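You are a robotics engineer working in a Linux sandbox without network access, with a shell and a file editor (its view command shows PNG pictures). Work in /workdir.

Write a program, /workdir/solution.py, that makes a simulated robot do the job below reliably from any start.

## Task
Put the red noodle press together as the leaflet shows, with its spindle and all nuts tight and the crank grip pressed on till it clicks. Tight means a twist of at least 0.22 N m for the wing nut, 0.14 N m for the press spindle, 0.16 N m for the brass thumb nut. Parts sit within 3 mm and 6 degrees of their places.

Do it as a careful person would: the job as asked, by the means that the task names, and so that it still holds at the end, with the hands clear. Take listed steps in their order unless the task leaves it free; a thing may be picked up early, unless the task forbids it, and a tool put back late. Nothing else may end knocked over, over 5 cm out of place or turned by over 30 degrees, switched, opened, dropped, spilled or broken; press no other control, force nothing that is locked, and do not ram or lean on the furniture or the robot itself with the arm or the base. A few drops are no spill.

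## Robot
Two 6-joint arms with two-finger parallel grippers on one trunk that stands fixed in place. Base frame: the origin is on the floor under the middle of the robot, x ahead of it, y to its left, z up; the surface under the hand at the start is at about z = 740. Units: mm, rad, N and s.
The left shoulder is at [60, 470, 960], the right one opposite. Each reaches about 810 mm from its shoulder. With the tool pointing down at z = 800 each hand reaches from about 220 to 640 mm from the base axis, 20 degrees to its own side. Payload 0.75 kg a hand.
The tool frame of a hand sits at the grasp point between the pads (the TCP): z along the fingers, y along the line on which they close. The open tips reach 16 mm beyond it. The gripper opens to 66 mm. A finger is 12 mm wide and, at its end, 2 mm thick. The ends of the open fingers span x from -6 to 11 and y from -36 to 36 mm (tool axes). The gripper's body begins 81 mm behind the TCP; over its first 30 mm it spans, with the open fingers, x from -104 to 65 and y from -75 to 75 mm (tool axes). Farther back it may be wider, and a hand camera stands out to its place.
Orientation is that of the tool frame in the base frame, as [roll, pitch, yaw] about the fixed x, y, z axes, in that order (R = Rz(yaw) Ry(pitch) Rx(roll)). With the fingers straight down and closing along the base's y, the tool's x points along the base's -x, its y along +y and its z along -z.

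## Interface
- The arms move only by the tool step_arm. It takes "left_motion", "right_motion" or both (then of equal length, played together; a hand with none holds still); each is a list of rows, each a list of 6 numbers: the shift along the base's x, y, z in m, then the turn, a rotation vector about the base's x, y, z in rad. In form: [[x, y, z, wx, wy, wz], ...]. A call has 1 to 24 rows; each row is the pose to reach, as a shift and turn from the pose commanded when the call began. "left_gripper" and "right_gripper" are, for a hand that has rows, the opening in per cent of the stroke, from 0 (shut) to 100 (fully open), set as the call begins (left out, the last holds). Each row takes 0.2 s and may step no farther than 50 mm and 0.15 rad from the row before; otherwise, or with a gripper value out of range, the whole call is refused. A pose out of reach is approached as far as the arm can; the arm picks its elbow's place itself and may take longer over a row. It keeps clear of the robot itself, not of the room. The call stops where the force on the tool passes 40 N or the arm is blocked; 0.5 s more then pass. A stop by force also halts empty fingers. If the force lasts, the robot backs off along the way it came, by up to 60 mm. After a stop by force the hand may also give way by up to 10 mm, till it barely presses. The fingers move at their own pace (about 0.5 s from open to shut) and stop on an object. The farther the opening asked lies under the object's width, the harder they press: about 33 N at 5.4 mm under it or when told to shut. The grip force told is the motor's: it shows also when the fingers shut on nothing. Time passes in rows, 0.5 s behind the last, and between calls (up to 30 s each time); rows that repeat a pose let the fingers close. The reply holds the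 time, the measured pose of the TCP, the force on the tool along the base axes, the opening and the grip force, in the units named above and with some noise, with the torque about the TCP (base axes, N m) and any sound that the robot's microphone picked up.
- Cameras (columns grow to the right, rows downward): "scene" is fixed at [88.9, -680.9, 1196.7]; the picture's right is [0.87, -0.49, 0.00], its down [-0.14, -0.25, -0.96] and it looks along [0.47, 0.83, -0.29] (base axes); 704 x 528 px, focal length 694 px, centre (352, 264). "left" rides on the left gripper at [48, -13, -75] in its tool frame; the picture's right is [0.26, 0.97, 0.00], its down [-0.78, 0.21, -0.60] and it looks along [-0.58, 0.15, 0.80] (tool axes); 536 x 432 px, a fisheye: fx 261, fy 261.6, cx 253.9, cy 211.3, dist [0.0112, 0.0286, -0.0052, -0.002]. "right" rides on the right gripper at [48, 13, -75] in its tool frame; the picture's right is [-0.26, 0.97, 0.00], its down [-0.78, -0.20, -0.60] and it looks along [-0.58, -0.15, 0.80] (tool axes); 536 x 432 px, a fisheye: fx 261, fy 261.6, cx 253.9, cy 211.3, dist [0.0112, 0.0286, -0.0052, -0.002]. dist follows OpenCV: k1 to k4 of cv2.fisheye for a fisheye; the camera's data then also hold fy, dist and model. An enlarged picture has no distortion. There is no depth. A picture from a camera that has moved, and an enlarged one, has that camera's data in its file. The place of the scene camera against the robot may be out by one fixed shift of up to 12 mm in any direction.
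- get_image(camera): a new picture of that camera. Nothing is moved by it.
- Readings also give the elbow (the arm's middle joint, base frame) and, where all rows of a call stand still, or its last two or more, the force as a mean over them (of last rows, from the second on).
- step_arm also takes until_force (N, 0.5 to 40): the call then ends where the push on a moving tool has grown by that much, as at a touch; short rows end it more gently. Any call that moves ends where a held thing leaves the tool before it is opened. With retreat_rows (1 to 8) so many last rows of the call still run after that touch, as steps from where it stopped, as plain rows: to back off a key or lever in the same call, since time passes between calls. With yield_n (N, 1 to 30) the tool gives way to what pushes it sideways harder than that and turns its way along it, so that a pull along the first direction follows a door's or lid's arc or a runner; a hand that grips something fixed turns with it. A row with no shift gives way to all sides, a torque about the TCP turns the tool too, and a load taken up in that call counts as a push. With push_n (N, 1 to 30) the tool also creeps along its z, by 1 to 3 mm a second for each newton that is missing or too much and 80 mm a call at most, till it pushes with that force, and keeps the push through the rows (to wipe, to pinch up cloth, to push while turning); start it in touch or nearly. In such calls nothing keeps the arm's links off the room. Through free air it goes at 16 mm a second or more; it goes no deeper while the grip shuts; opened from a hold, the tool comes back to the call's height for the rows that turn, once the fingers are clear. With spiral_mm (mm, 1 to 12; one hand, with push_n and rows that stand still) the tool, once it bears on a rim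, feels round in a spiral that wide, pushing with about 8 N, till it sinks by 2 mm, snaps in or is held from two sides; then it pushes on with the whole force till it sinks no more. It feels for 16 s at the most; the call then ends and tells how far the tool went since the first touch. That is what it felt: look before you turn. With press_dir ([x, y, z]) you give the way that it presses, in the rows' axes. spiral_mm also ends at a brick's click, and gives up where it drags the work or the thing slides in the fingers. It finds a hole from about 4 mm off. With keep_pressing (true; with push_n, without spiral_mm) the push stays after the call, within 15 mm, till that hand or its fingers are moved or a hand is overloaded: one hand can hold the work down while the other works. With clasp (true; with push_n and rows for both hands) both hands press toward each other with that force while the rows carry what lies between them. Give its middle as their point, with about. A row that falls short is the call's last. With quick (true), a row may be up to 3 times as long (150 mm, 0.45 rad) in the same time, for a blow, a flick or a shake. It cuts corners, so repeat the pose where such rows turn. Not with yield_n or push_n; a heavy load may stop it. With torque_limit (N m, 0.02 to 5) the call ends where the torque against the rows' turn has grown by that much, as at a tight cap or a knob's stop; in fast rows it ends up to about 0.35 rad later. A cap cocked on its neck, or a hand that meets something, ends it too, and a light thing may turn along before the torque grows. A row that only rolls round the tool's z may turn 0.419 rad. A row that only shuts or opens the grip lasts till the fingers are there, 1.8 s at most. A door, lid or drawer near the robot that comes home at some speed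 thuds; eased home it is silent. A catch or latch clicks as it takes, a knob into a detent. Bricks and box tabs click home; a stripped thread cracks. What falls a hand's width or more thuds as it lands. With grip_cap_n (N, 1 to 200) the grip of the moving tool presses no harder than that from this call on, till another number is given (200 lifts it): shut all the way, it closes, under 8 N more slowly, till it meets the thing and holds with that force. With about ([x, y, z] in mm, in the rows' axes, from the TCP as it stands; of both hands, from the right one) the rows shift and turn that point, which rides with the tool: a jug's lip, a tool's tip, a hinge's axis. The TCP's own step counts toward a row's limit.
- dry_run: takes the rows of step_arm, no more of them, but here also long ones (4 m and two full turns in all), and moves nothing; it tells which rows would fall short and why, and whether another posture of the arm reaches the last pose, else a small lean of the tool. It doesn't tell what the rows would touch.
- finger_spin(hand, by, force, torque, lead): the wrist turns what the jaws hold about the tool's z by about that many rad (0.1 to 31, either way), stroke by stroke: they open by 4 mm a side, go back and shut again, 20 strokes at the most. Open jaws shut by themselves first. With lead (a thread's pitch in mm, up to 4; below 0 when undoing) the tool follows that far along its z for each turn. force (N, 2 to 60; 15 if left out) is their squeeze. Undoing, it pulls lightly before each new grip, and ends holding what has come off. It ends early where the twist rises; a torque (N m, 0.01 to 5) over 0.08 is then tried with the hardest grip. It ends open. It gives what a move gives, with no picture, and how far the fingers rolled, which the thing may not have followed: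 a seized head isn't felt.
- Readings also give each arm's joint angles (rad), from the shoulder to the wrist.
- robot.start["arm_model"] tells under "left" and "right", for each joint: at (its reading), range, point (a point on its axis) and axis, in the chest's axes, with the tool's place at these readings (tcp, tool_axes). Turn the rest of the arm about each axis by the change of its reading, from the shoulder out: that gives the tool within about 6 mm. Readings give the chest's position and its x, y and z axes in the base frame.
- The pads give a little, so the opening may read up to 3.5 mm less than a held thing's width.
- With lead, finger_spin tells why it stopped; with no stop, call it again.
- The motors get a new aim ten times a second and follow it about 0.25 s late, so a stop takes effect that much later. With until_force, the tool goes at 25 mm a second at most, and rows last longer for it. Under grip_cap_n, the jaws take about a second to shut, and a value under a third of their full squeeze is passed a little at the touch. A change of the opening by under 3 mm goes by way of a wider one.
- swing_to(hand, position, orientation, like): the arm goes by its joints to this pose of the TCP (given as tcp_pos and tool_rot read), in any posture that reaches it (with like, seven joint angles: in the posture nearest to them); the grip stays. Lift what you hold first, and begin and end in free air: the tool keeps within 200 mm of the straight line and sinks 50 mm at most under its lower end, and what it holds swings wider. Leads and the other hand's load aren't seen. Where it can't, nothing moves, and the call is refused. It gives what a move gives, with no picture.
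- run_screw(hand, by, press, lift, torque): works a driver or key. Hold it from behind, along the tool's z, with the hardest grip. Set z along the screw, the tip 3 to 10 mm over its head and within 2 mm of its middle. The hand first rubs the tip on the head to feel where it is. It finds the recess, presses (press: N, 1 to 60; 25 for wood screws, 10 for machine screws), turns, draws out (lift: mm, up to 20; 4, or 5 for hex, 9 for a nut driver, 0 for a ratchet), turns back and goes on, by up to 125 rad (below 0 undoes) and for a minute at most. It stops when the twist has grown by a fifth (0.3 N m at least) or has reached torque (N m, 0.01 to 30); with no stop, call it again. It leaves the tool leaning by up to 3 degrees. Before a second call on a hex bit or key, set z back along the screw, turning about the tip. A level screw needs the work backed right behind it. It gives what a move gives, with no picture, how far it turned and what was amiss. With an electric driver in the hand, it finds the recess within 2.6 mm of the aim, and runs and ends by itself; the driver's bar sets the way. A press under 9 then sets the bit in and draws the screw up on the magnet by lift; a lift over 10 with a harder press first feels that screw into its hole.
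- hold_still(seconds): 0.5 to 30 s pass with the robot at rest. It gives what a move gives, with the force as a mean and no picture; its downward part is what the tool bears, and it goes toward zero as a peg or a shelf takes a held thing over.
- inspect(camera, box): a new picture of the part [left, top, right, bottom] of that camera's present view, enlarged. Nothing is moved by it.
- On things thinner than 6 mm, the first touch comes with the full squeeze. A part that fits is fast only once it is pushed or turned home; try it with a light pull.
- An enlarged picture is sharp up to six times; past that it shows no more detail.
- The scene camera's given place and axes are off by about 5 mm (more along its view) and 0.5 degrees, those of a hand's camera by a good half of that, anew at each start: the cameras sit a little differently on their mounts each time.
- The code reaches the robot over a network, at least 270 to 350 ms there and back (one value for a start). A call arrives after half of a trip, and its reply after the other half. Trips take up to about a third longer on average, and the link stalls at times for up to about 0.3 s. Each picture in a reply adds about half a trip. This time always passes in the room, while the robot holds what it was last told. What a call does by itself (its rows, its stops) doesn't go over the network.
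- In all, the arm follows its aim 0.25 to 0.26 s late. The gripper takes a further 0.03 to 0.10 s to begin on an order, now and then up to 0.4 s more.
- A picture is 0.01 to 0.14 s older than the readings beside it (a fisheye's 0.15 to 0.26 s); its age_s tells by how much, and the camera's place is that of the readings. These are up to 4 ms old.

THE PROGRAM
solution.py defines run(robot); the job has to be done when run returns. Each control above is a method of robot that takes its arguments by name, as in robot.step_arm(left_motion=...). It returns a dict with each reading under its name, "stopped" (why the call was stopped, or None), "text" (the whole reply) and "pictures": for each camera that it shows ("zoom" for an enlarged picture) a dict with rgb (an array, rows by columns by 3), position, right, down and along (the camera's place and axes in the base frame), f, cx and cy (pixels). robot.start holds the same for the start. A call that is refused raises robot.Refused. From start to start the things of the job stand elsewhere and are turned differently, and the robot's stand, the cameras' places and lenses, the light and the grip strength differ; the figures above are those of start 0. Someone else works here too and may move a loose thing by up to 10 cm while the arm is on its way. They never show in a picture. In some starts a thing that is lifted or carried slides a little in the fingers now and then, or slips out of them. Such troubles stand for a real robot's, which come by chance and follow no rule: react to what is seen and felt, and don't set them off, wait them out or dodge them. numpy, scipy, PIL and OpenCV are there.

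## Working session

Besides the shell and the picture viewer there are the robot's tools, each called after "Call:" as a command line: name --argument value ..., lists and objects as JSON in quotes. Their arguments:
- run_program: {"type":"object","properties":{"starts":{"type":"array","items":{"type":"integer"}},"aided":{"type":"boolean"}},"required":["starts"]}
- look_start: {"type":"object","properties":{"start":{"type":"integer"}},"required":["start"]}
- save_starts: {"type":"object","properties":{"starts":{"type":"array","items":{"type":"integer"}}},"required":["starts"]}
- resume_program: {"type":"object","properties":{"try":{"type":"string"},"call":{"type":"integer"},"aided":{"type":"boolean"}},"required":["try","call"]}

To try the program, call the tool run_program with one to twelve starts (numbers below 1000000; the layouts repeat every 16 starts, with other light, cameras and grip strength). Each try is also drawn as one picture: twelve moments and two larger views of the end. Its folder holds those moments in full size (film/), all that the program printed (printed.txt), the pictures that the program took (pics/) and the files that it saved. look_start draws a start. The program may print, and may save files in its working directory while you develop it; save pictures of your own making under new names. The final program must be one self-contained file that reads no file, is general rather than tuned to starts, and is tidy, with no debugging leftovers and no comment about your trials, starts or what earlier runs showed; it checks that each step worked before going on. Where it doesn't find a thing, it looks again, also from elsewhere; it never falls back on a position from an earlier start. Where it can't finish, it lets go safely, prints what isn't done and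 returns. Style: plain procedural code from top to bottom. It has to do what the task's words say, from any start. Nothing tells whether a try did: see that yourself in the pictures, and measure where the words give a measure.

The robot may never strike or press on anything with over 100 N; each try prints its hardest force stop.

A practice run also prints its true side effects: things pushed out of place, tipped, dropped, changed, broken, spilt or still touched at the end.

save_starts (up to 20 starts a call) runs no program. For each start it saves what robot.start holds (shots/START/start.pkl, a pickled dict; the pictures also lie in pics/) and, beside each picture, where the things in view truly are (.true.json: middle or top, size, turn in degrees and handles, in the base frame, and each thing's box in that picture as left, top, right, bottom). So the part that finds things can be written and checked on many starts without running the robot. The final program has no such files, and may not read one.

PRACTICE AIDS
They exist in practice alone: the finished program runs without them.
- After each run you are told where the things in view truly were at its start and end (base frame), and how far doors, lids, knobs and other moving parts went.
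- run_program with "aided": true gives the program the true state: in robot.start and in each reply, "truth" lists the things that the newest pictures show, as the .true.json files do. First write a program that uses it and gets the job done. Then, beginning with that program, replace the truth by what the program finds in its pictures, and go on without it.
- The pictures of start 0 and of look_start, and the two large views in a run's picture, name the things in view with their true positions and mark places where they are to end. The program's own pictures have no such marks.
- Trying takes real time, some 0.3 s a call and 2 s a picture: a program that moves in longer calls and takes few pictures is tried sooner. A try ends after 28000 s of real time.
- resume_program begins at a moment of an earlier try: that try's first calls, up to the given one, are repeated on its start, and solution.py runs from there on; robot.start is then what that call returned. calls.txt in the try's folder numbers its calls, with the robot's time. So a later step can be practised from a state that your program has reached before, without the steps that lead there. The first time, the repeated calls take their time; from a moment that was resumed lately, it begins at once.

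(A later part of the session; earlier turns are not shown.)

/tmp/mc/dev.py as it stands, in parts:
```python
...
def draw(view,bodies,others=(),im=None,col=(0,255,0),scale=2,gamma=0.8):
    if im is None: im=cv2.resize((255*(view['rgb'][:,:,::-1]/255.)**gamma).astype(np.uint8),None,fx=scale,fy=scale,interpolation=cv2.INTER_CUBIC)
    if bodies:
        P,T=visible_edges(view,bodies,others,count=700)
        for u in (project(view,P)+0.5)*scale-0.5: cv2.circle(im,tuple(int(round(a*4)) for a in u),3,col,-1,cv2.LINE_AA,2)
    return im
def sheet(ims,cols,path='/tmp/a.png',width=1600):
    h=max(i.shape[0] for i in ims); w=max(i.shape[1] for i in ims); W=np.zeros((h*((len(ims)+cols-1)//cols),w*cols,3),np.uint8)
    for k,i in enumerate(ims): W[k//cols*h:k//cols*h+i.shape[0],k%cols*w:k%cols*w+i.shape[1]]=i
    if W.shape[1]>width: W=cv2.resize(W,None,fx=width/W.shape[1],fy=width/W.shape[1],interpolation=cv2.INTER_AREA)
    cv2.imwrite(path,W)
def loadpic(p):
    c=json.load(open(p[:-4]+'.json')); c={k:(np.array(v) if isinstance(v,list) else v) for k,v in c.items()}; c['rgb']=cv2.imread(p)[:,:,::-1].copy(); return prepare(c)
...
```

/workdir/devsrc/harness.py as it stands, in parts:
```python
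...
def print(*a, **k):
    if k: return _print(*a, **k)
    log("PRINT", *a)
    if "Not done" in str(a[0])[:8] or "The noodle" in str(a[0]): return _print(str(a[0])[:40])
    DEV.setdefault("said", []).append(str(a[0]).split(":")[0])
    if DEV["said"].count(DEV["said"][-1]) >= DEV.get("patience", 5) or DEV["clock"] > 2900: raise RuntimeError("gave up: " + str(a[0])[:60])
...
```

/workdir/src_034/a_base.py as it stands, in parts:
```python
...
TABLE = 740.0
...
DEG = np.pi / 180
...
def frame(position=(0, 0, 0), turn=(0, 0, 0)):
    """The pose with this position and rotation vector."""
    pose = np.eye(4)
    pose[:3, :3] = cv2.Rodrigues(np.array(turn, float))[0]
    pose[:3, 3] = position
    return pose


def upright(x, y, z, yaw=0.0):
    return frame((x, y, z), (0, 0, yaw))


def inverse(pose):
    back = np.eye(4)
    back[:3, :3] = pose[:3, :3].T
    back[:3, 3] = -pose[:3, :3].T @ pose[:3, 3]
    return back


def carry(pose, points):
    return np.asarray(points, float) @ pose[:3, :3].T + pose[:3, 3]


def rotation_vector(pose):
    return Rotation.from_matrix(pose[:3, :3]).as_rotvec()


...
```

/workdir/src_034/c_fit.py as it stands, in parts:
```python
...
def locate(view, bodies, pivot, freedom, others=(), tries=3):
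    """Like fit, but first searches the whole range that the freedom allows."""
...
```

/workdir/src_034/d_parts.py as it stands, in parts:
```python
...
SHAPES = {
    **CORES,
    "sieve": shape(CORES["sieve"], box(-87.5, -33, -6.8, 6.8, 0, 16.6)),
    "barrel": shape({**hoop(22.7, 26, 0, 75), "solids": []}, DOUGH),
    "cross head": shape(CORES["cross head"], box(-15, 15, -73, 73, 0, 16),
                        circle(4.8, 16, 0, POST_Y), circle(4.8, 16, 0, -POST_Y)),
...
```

View /tmp/a.png

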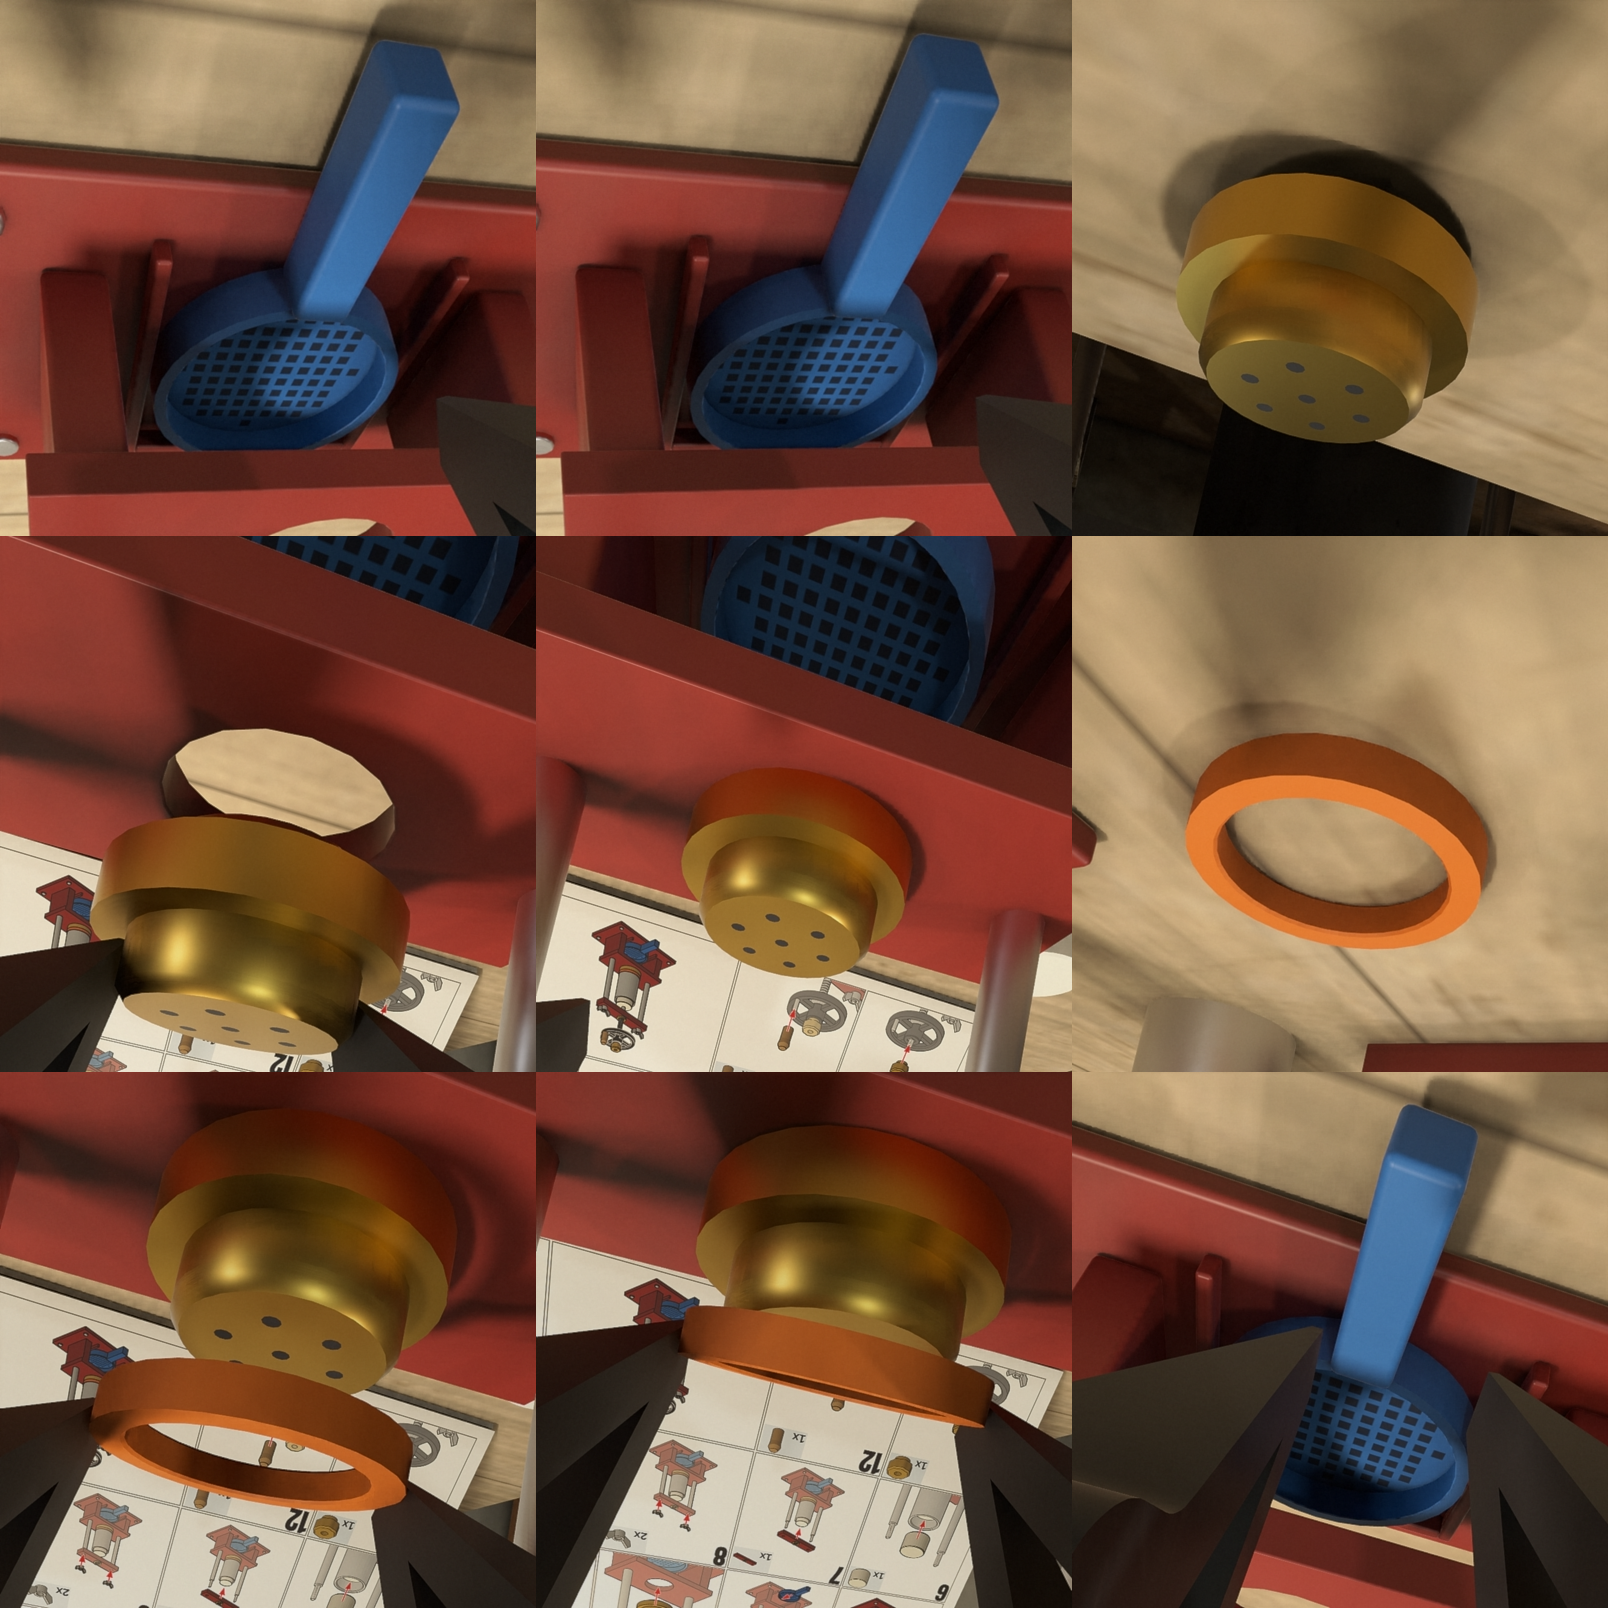

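View /tmp/b.png

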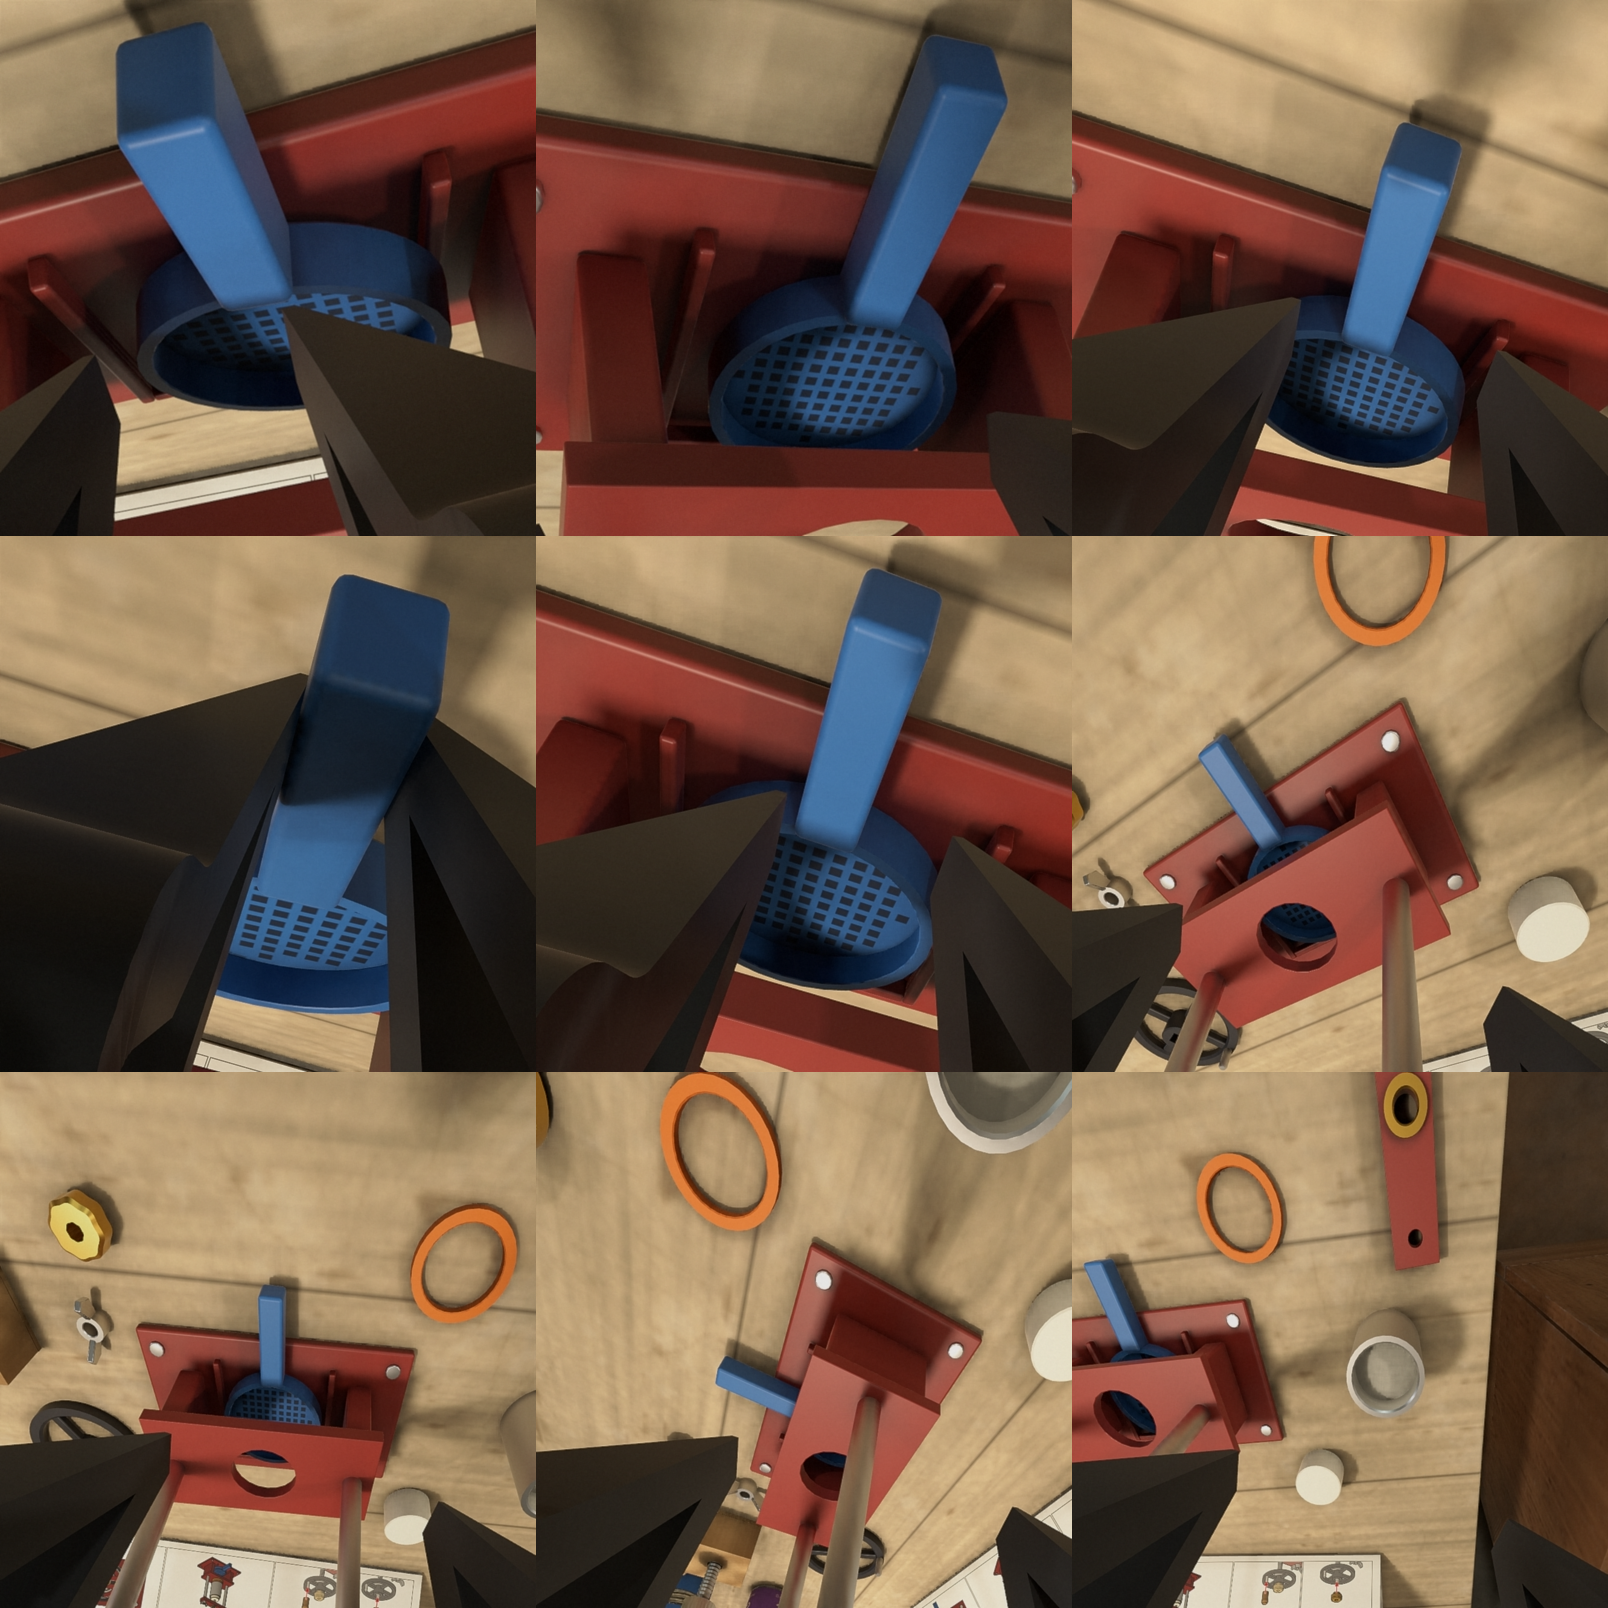

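View /tmp/c.png

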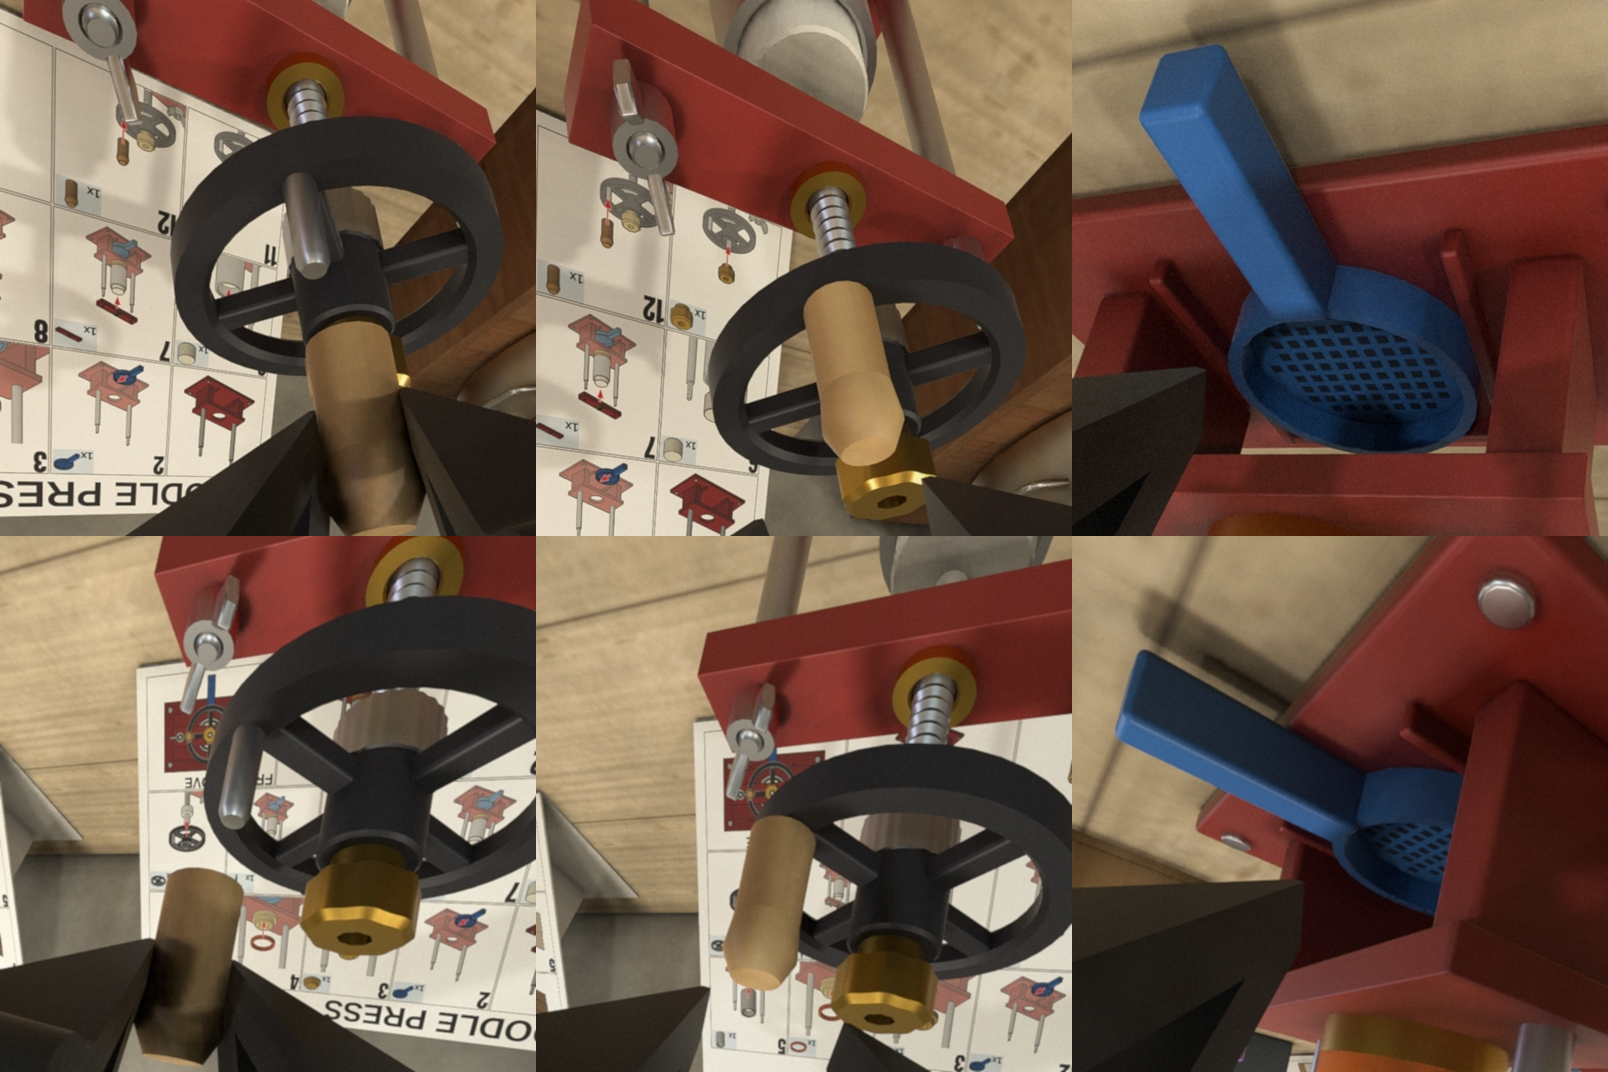

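```bash
cd /workdir; cat dev.py | head -60; grep -n "^def \|^[A-Z_]* = " src/b_*.py src/c_*.py src/d_*.py src/e_*.py | cut -c1-150; sed -n '/^def locate/,/^def /p' src/*.py | head -50; sed -n '/^SEATS/,/^}/p;/^SHAPES/,/^}/p' src/*.py; for n in 964 973; do python3 -c "import json;d=json.load(open('runs/034_start181/pics/${n}_zoom.json'));print({k:d[k] for k in ('position','right','along')})"; done
```

```text
import pickle,glob,json,sys,time
for f in sorted(glob.glob('/workdir/src/[a-y]_*.py')): exec(compile(open(f).read(),f,'exec'))
np.set_printoptions(suppress=True,linewidth=200,precision=2)
def draw(view,bodies,others=(),im=None,col=(0,255,0),scale=2,gamma=0.8):
    if im is None: im=cv2.resize((255*(view['rgb'][:,:,::-1]/255.)**gamma).astype(np.uint8),None,fx=scale,fy=scale,interpolation=cv2.INTER_CUBIC)
    if bodies:
        P,T=visible_edges(view,bodies,others,count=700)
        for u in (project(view,P)+0.5)*scale-0.5: cv2.circle(im,tuple(int(round(a*4)) for a in u),3,col,-1,cv2.LINE_AA,2)
    return im
def sheet(ims,cols,path='/tmp/a.png',width=1600):
    h=max(i.shape[0] for i in ims); w=max(i.shape[1] for i in ims); W=np.zeros((h*((len(ims)+cols-1)//cols),w*cols,3),np.uint8)
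    for k,i in enumerate(ims): W[k//cols*h:k//cols*h+i.shape[0],k%cols*w:k%cols*w+i.shape[1]]=i
    if W.shape[1]>width: W=cv2.resize(W,None,fx=width/W.shape[1],fy=width/W.shape[1],interpolation=cv2.INTER_AREA)
    cv2.imwrite(path,W)
def loadpic(p):
    c=json.load(open(p[:-4]+'.json')); c={k:(np.array(v) if isinstance(v,list) else v) for k,v in c.items()}; c['rgb']=cv2.imread(p)[:,:,::-1].copy(); return prepare(c)
def load_views(run):
    t=pickle.load(open(run+'/trace.pkl','rb')); files=[f for f in sorted(glob.glob(run+'/pics/*.png'),key=lambda f:int(f.split('/')[-1].split('_')[0])) if '/000_' not in f]
    vs=[v for v in t['views'] if v['call']>0 and not (abs(v['f']-694)<25 and 'hand' not in v and v['cx']==352)]
    assert len(vs)==len(files),(len(vs),len(files))
    out=[]
    for v,f in zip(vs,files):
        v=dict(v); v['rgb']=cv2.imread(f)[:,:,::-1].copy(); v['tone']=cv2.GaussianBlur(v['rgb'].astype(np.float32)+25,(0,0),0.9); v['file']=f; out.append(v)
    return out
def load_job(run,name):
    job=pickle.load(open(run+'/job_%s.pkl'%name,'rb'))['job']
    for arm in job['arms'].values(): arm.setdefault('snags',[])
    return job
def truth_of(start):
    T={}
    for f in glob.glob('/workdir/shots/%d/pics/*.true.json'%(start%16)):
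        for t in json.load(open(f))['things']: T[(t['name'],tuple(t['centre']))]=t
    out={}
    for t in T.values():
        k=[k for k in ('sieve','noodle die','ring','barrel','piston','cross head','wing nut','spindle','wheel','thumb nut','crank grip','tub') if k in t['name']]
        if not k: continue
        k=k[0].replace('noodle ',''); out.setdefault(k,[]).append(t)
    return out
def true_job(start):
    job=load_job('/workdir/runs/008_start17','cal'); tr=truth_of(start); T=job['things']={}
    for arm in job['arms'].values(): arm['offsets']=np.zeros(6)
    sp=tr['spindle'][0]['centre']; T['stand']=upright(sp[0]+60.5,sp[1]+195.2,TABLE); T['block']=upright(sp[0],sp[1],TABLE)
    for k,l in tr.items():
        for i,t in enumerate(l):
            if k=='tub': continue
            yaw=(t['yaw']+(90 if k in('sieve','cross head') else 0))*DEG
            T[k+(' %d'%(i+1) if k=='wing nut' else '')]=upright(*t['centre'][:2],TABLE+4*(k=='spindle'),yaw)@frame((26.5*(k=='sieve'),0,0))
    for i,(x,y) in enumerate([(x,y) for x in(-180,-85,10) for y in (-304,-392)]): T['tub %d'%i]=T['stand']@frame((x,y,0))
    job['headroom']=40
    return job
def run_views(run,lo=0,hi=10**9):
    "views of a (resumed) run, by call number"
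    t=pickle.load(open(run+'/trace.pkl','rb')); out={}
    files=[f for f in sorted(glob.glob(run+'/pics/*.json'),key=lambda f:int(f.split('/')[-1].split('_')[0])) if '/000_' not in f and 'scene' not in f and 'true' not in f]
    meta=[json.load(open(f)) for f in files]; k=0
    for v in [v for v in t['views'] if v['call']>0 and 'hand' in v]:
        while not (abs(meta[k]['f']-v['f'])<0.2 and abs(meta[k]['cx']-v['cx'])<0.2 and length(np.array(meta[k]['position'])-v['position'])<0.3): k+=1
        f=files[k][:-5]+'.png'; k+=1
        if lo<=v['call']<=hi:
            v=dict(v); v['rgb']=cv2.imread(f)[:,:,::-1].copy(); v['tone']=cv2.GaussianBlur(v['rgb'].astype(np.float32)+25,(0,0),0.9); v['file']=f; out[v['call']]=v
src/b_shapes.py:6:def shape(*pieces):
src/b_shapes.py:16:def solid(corners):
src/b_shapes.py:21:def circle(radius, z, x=0.0, y=0.0, lobes=0.0):
src/b_shapes.py:29:def line(start, end):
src/b_shapes.py:36:def lathe(profile, x=0.0, y=0.0, rims=None):
src/b_shapes.py:48:def prism(outline, z0, z1, pose=np.eye(4)):
src/b_shapes.py:57:def hoop(inner, outer, z0, z1):
src/b_shapes.py:65:def skin(body):
src/b_shapes.py:72:def box(x0, x1, y0, y1, z0, z1):
src/c_fit.py:3:def prepare(picture):
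src/c_fit.py:13:def project(view, points):
src/c_fit.py:25:def hidden(eye, points, bodies):
src/c_fit.py:40:def outline(body, eye):
src/c_fit.py:60:def visible_edges(view, bodies, others=(), count=500):
src/c_fit.py:77:def image_normals(view, points, tangents):
src/c_fit.py:84:def edge_peaks(view, pixels, normals, reach):
src/c_fit.py:101:def fit(view, bodies, pivot, freedom, others=(), reaches=(10, 5, 3), start=None):
src/c_fit.py:137:def edge_field(view, shrink):
src/c_fit.py:151:def edge_scores(view, pixels, normals, shrink):
src/c_fit.py:160:def locate(view, bodies, pivot, freedom, others=(), tries=3):
src/d_parts.py:4:POST_Y = 58.0
src/d_parts.py:5:SQUARE = [(1, 1), (1, -1), (-1, -1), (-1, 1)]
src/d_parts.py:6:ON_EDGE = frame(turn=(np.pi / 2, 0, 0))
src/d_parts.py:7:WING = [(7, 2.1), (18.6, 8.3), (19.8, 18.5), (16.5, 21.6), (6.6, 12)]
src/d_parts.py:9:CORES = {
src/d_parts.py:25:PIN = lathe([(3.2, 10), (3.2, 30)], 40.5, 0)
src/d_parts.py:26:SHANK = box(-4.75, 4.75, -4.75, 4.75, 99, 120)
src/d_parts.py:27:DOUGH = shape(circle(22.5, 10), circle(22.5, 55),
src/d_parts.py:29:SHAPES = {
src/d_parts.py:53:RIMS = {kind: skin(body) for kind, body in SHAPES.items()}
src/d_parts.py:55:PERIODS = {"sieve": 2 * np.pi, "cross head": np.pi, "wing nut": np.pi, "spindle": np.pi / 2,
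src/d_parts.py:58:FALLEN = {"barrel": (37.5, 26, 0), "piston": (17, 21, 0), "wing nut": (10, 8, 0), "spindle": (67, 12, 6 * DEG),
src/d_parts.py:61:INVERTIBLE = ("die", "barrel", "thumb nut")
src/d_parts.py:63:TINTS = {"sieve": (-0.38, -0.4, 0.51), "wheel": (-0.8, -0.06, 0.15), "cross head": (-0.54, 0.47, 0.11),
src/d_parts.py:67:SEARCH_ORDER = tuple(TINTS) + ("spindle",)
src/d_parts.py:69:SEATS = {
src/d_parts.py:83:PARTS = tuple(SEATS)
src/d_parts.py:85:THREADS = {"wing nut": (1.25, 8.0), "spindle": (4.0, 12.0), "thumb nut": (1.25, 8.0)}
src/d_parts.py:86:CATCH = 2.5  # how far above its seat the crank grip meets its catch
src/d_parts.py:89:def kind_of(name):
src/d_parts.py:93:def to_do(job):
src/d_parts.py:97:def bodies_of(job, without=()):
src/d_parts.py:102:def press_bodies(job, without=None):
src/e_arm.py:5:JOINT_AXES = (2, 1, 1, 2, 1, 2)
src/e_arm.py:6:JOINT_LOW = np.array([-2.6, -1.6, 0.5, -2.85, 0.25, -2.85])
src/e_arm.py:7:JOINT_HIGH = np.array([2.6, 1.16, 2.9, 2.85, 2.05, 2.85])
src/e_arm.py:8:STROKE = 66.0
src/e_arm.py:9:DECK = (181.0, 837.0)  # front and top of the plate that the arms stand on
src/e_arm.py:10:TIP = np.array([2.6, 0.0, 16.0])
src/e_arm.py:13:def turning(axis, angles):
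src/e_arm.py:23:def links(arm, joints):
src/e_arm.py:32:def tool_at(arm, joints):
src/e_arm.py:36:def joints_for(arm, poses):
src/e_arm.py:49:def in_range(joints):
src/e_arm.py:53:def strain(joints):
src/e_arm.py:59:def heading(azimuth, tilt):
src/e_arm.py:64:def shifted(poses, shift):
src/e_arm.py:70:def rest_pose(arm):
src/e_arm.py:74:def other_arm(job, arm):
src/e_arm.py:78:def finger_corners(opening, z):
src/e_arm.py:86:def fingertips(opening):
src/e_arm.py:92:def fingers(opening):
src/e_arm.py:99:def hand_balls(arm, opening):
src/e_arm.py:113:def distance_to(bodies, points, reach=90.0):
src/e_arm.py:131:def rim_of(kind, pose):
src/e_arm.py:135:def clearance(job, arm, joints, opening, bodies, load=None, enough=24.0):
def locate(view, bodies, pivot, freedom, others=(), tries=3):
    """Like fit, but first searches the whole range that the freedom allows."""
    points, tangents = visible_edges(view, bodies, others, count=160)
    if len(points) < 12:
        return np.eye(4), 0.0, freedom.T @ freedom
    pixels, normals = image_normals(view, points, tangents)
    flow = np.stack([project(view, carry(about(pivot, *np.split(1e-3 * row, 2)), points)) - pixels
                     for row in freedom]) * 1e3
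    modes, spread, _ = np.linalg.svd((flow * normals).sum(2) / np.sqrt(len(points)), full_matrices=False)
    for shrink in (2, 3, 4, 6, 8, 12):
        halves = np.floor(2.5 * spread / (0.8 * shrink)).astype(int)
        if np.prod(2 * halves + 1.0) < 25000:
            break
    grid = np.stack(np.meshgrid(*[np.arange(-n, n + 1) * 0.8 * shrink / (s + 1e-9)
                                  for n, s in zip(halves, spread)]), -1).reshape(-1, len(spread))
    grid = grid[length(grid) < 3.2]
    moved = pixels + np.tensordot(grid @ modes.T, flow, 1)
    scores = edge_scores(view, moved, normals, shrink) - 0.004 * length(grid) ** 2
    results = []
    for _ in range(tries):
        best = scores.argmax()
        if np.isinf(scores[best]):
            break
        results.append(fit(view, bodies, pivot, freedom, others, (2 * shrink + 2, shrink + 2, 3), modes @ grid[best]))
        scores[length((grid - grid[best]) * spread) < 2 * shrink] = -np.inf
    return max(results, key=lambda result: result[1])


# ---------------------------------------------------------------- the things of the job
# Each stands upright on z = 0 of its own frame. The stand's x points away from the robot.

POST_Y = 58.0
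SQUARE = [(1, 1), (1, -1), (-1, -1), (-1, 1)]
ON_EDGE = frame(turn=(np.pi / 2, 0, 0))
WING = [(7, 2.1), (18.6, 8.3), (19.8, 18.5), (16.5, 21.6), (6.6, 12)]

CORES = {
    "sieve": shape(lathe([(35, 0), (35, 14)]), circle(31.5, 14)),
    "die": lathe([(20.3, 0), (20.3, 6), (27, 6), (27, 16), (20.8, 16), (20.8, 25.5), (18.8, 28)], rims=[0, 2, 3, 5, 6]),
    "ring": hoop(21.3, 27, 0, 6.8),
    "barrel": shape(lathe([(26, 0), (26, 75)]), circle(22.7, 75)),
    "piston": lathe([(19.5, 0), (21, 1.8), (21, 33.1), (20.3, 34)], rims=[1, 2]),
    "cross head": shape(lathe([(12, 16), (12, 20)]), circle(7.3, 20)),
    "wing nut": shape(lathe([(8, 0), (8, 12)]), circle(4.7, 12)),
    "spindle": shape(lathe([(4.3, 0), (5.1, 0.8), (5.1, 22), (5.8, 22), (5.8, 85), (14, 85), (14, 99)], rims=[0, 5, 6]),
                     lathe([(3.85, 120), (3.85, 133), (2.8, 134.3)], rims=[2])),
    "wheel": shape(hoop(38, 45, 0, 10), lathe([(13, 0), (13, 22)], rims=[1])),
    "thumb nut": shape(lathe([(9, 0), (9, 7), (13.4, 7), (13.4, 18), (11.7, 20)], rims=[0, 2, 4]), circle(4.1, 20)),
    "crank grip": shape(lathe([(8, 0), (8, 22), (9, 29.7), (6, 36)], rims=[0, 3]), {"bulges": [(9, 29.7, (0.13, -0.48))]}),
    "tub": lathe([(26, 0), (26, 56), (28, 56), (28, 68)], rims=[0, 2, 3]),
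SHAPES = {
    **CORES,
    "sieve": shape(CORES["sieve"], box(-87.5, -33, -6.8, 6.8, 0, 16.6)),
    "barrel": shape({**hoop(22.7, 26, 0, 75), "solids": []}, DOUGH),
    "cross head": shape(CORES["cross head"], box(-15, 15, -73, 73, 0, 16),
                        circle(4.8, 16, 0, POST_Y), circle(4.8, 16, 0, -POST_Y)),
    "wing nut": shape(CORES["wing nut"],
                      *[prism([(side * x, z) for x, z in WING], -1.7, 1.7, ON_EDGE) for side in (1, -1)]),
    "spindle": shape(CORES["spindle"], SHANK),
    "wheel": shape(CORES["wheel"], PIN,
                   *[line((5.4 * a, 5.4 * b, 22), (5.4 * b, -5.4 * a, 22)) for a, b in SQUARE],
                   *[prism([(12, -3.7), (38.5, -3.7), (38.5, 3.7), (12, 3.7)], 1, 7.6, upright(0, 0, 0, k * np.pi / 2))
                     for k in range(4)]),
    "thumb nut": shape(lathe([(9, 0), (9, 7), (13.4, 7), (13.4, 18), (11.5, 20)], rims=[0]),
                       *[circle(r, z, lobes=-0.03) for r, z in ((13.6, 7), (13.6, 18), (11.7, 20), (4.1, 20))]),
    "stand": shape(box(-54.7, 54.7, -89.5, 89.5, 0, 8), box(-36, 36, -72, 72, 62.3, 72), circle(21, 72),
                   box(35.7, 39.8, -40.2, 40.2, 8, 14.8),
                   *[lathe([(4.3, 8), (4.3, 10.4)], 43 * a, 78 * b, [1]) for a, b in SQUARE],
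                   *[piece for side in (1, -1) for piece in (
                       box(-29.6, 29.6, side * 50.3, side * 65.3, 8, 62.3),
                       box(-39.8, 35.5, side * 36.5, side * 40.2, 8, 14.8),
                       lathe([(6.3, 72), (6.3, 200.2), (3.7, 200.2), (3.7, 229), (2.9, 230)],
                             0, side * POST_Y, [0, 1, 4]))]),
}
SEATS = {
    "sieve": ("stand", (0, 0, 8), 0),
    "die": ("stand", (0, 0, 66), 6),
    "ring": ("die", (0, 0, 16), 12),
    "barrel": ("die", (0, 0, 22.8), 5.2),
    "piston": ("barrel", (0, 0, 55), 20),
    "cross head": ("stand", (0, 0, 200.2), 30),
    "wing nut 1": ("stand", (0, POST_Y, 216.2), 14),
    "wing nut 2": ("stand", (0, -POST_Y, 216.2), 14),
    "spindle": ("cross head", (0, 0, -20), 40),
    "wheel": ("spindle", (0, 0, 98.7), 35.5),
    "thumb nut": ("spindle", (0, 0, 120.5), 14),
    "crank grip": ("wheel", (40.5, 0, 10), 20),
}
{'position': [392.2, 87.6, 1109.4], 'right': [0.356, 0.9166, -0.1816], 'along': [0.9204, -0.3776, -0.1011]}
{'position': [368.5, 107.0, 1113.2], 'right': [0.3394, 0.9244, -0.1741], 'along': [0.924, -0.3623, -0.1222]}
```

```bash
cd /workdir; cat > /tmp/d190.py <<'E'
exec(open('/workdir/dev.py').read())
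stand=upright(511.5,27.2,TABLE); ims=[]
for n in (285,298,309,319):
    v=loadpic('runs/034_start190/pics/%d_zoom.png'%n)
    if n in(298,):
        m,s,_=locate(v,[(SHAPES['stand'],stand)],carry(stand,(0,0,72)),np.diag([7,7,7,.03,.03,.03]),[],8)
        print(n,'stand',s,m[:3,3],rotation_vector(m))
    else: m=np.eye(4)
    die=stand@frame((0,0,66))
    m2,s2,_=locate(v,[(SHAPES['die'],die)],die[:3,3],np.diag([9,9,9,.03,.03,.0001]),[],8)
    print(n,'die',s2,(m2@die)[:3,3],rotation_vector(m2)/DEG, 'rel',(inverse(m@die)@m2@die)[:3,3], v['pose'][:3,3])
    im=draw(v,[(SHAPES['die'],m2@die)],scale=1.5); ims.append(draw(v,[(SHAPES['stand'],m2@stand)],[(SHAPES['die'],m2@die)],im,(255,0,0),1.5))
sheet(ims,2,'/tmp/a.png',1400)
E
python3 /tmp/d190.py
python3 - <<'E'
import json,glob,numpy as np
fs=sorted(glob.glob('/workdir/runs/034_start181/pics/*_zoom.json'),key=lambda f:int(f.split('/')[-1].split('_')[0]))
out=[]
for f in fs:
    d=json.load(open(f)); p=np.array([511,135,967.])-d['position']; z=p@d['along']
    u=d['f']*(p@d['right'])/z+d['cx']; v=d['f']*(p@d['down'])/z+d['cy']
    if z>0 and 30<u<500 and 30<v<500: out.append((f.split('/')[-1][:-10],int(u),int(v)))
print(out[-8:])
E
```

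```text
285 die 0.2667948268687333 [503.26  13.77 816.84] [-0.53 -1.38 -0.  ] rel [ -8.24 -13.43  10.84] [408.5   7.9 872.7]
298 stand 0.5585143524471706 [-6.63  4.92  0.58] [-0.   -0.   -0.05]
298 die 0.6458728864448011 [503.97  11.52 808.23] [-0.4  -0.22 -0.  ] rel [ 0.83 -0.8   0.14] [374.1   7.2 899.4]
309 die 0.5533310110043212 [504.7   13.78 808.4 ] [-0.48 -0.24 -0.  ] rel [ -6.8  -13.42   2.4 ] [408.8   5.8 882.6]
319 die 0.5274336721768151 [503.    14.73 809.14] [-1.52 -1.36 -0.  ] rel [ -8.5  -12.47   3.14] [409.1   8.9 867.1]
[('493', 408, 372), ('505', 386, 288), ('533', 423, 381), ('544', 399, 300), ('570', 415, 378), ('581', 395, 310), ('702', 436, 94), ('760', 421, 276)]
```

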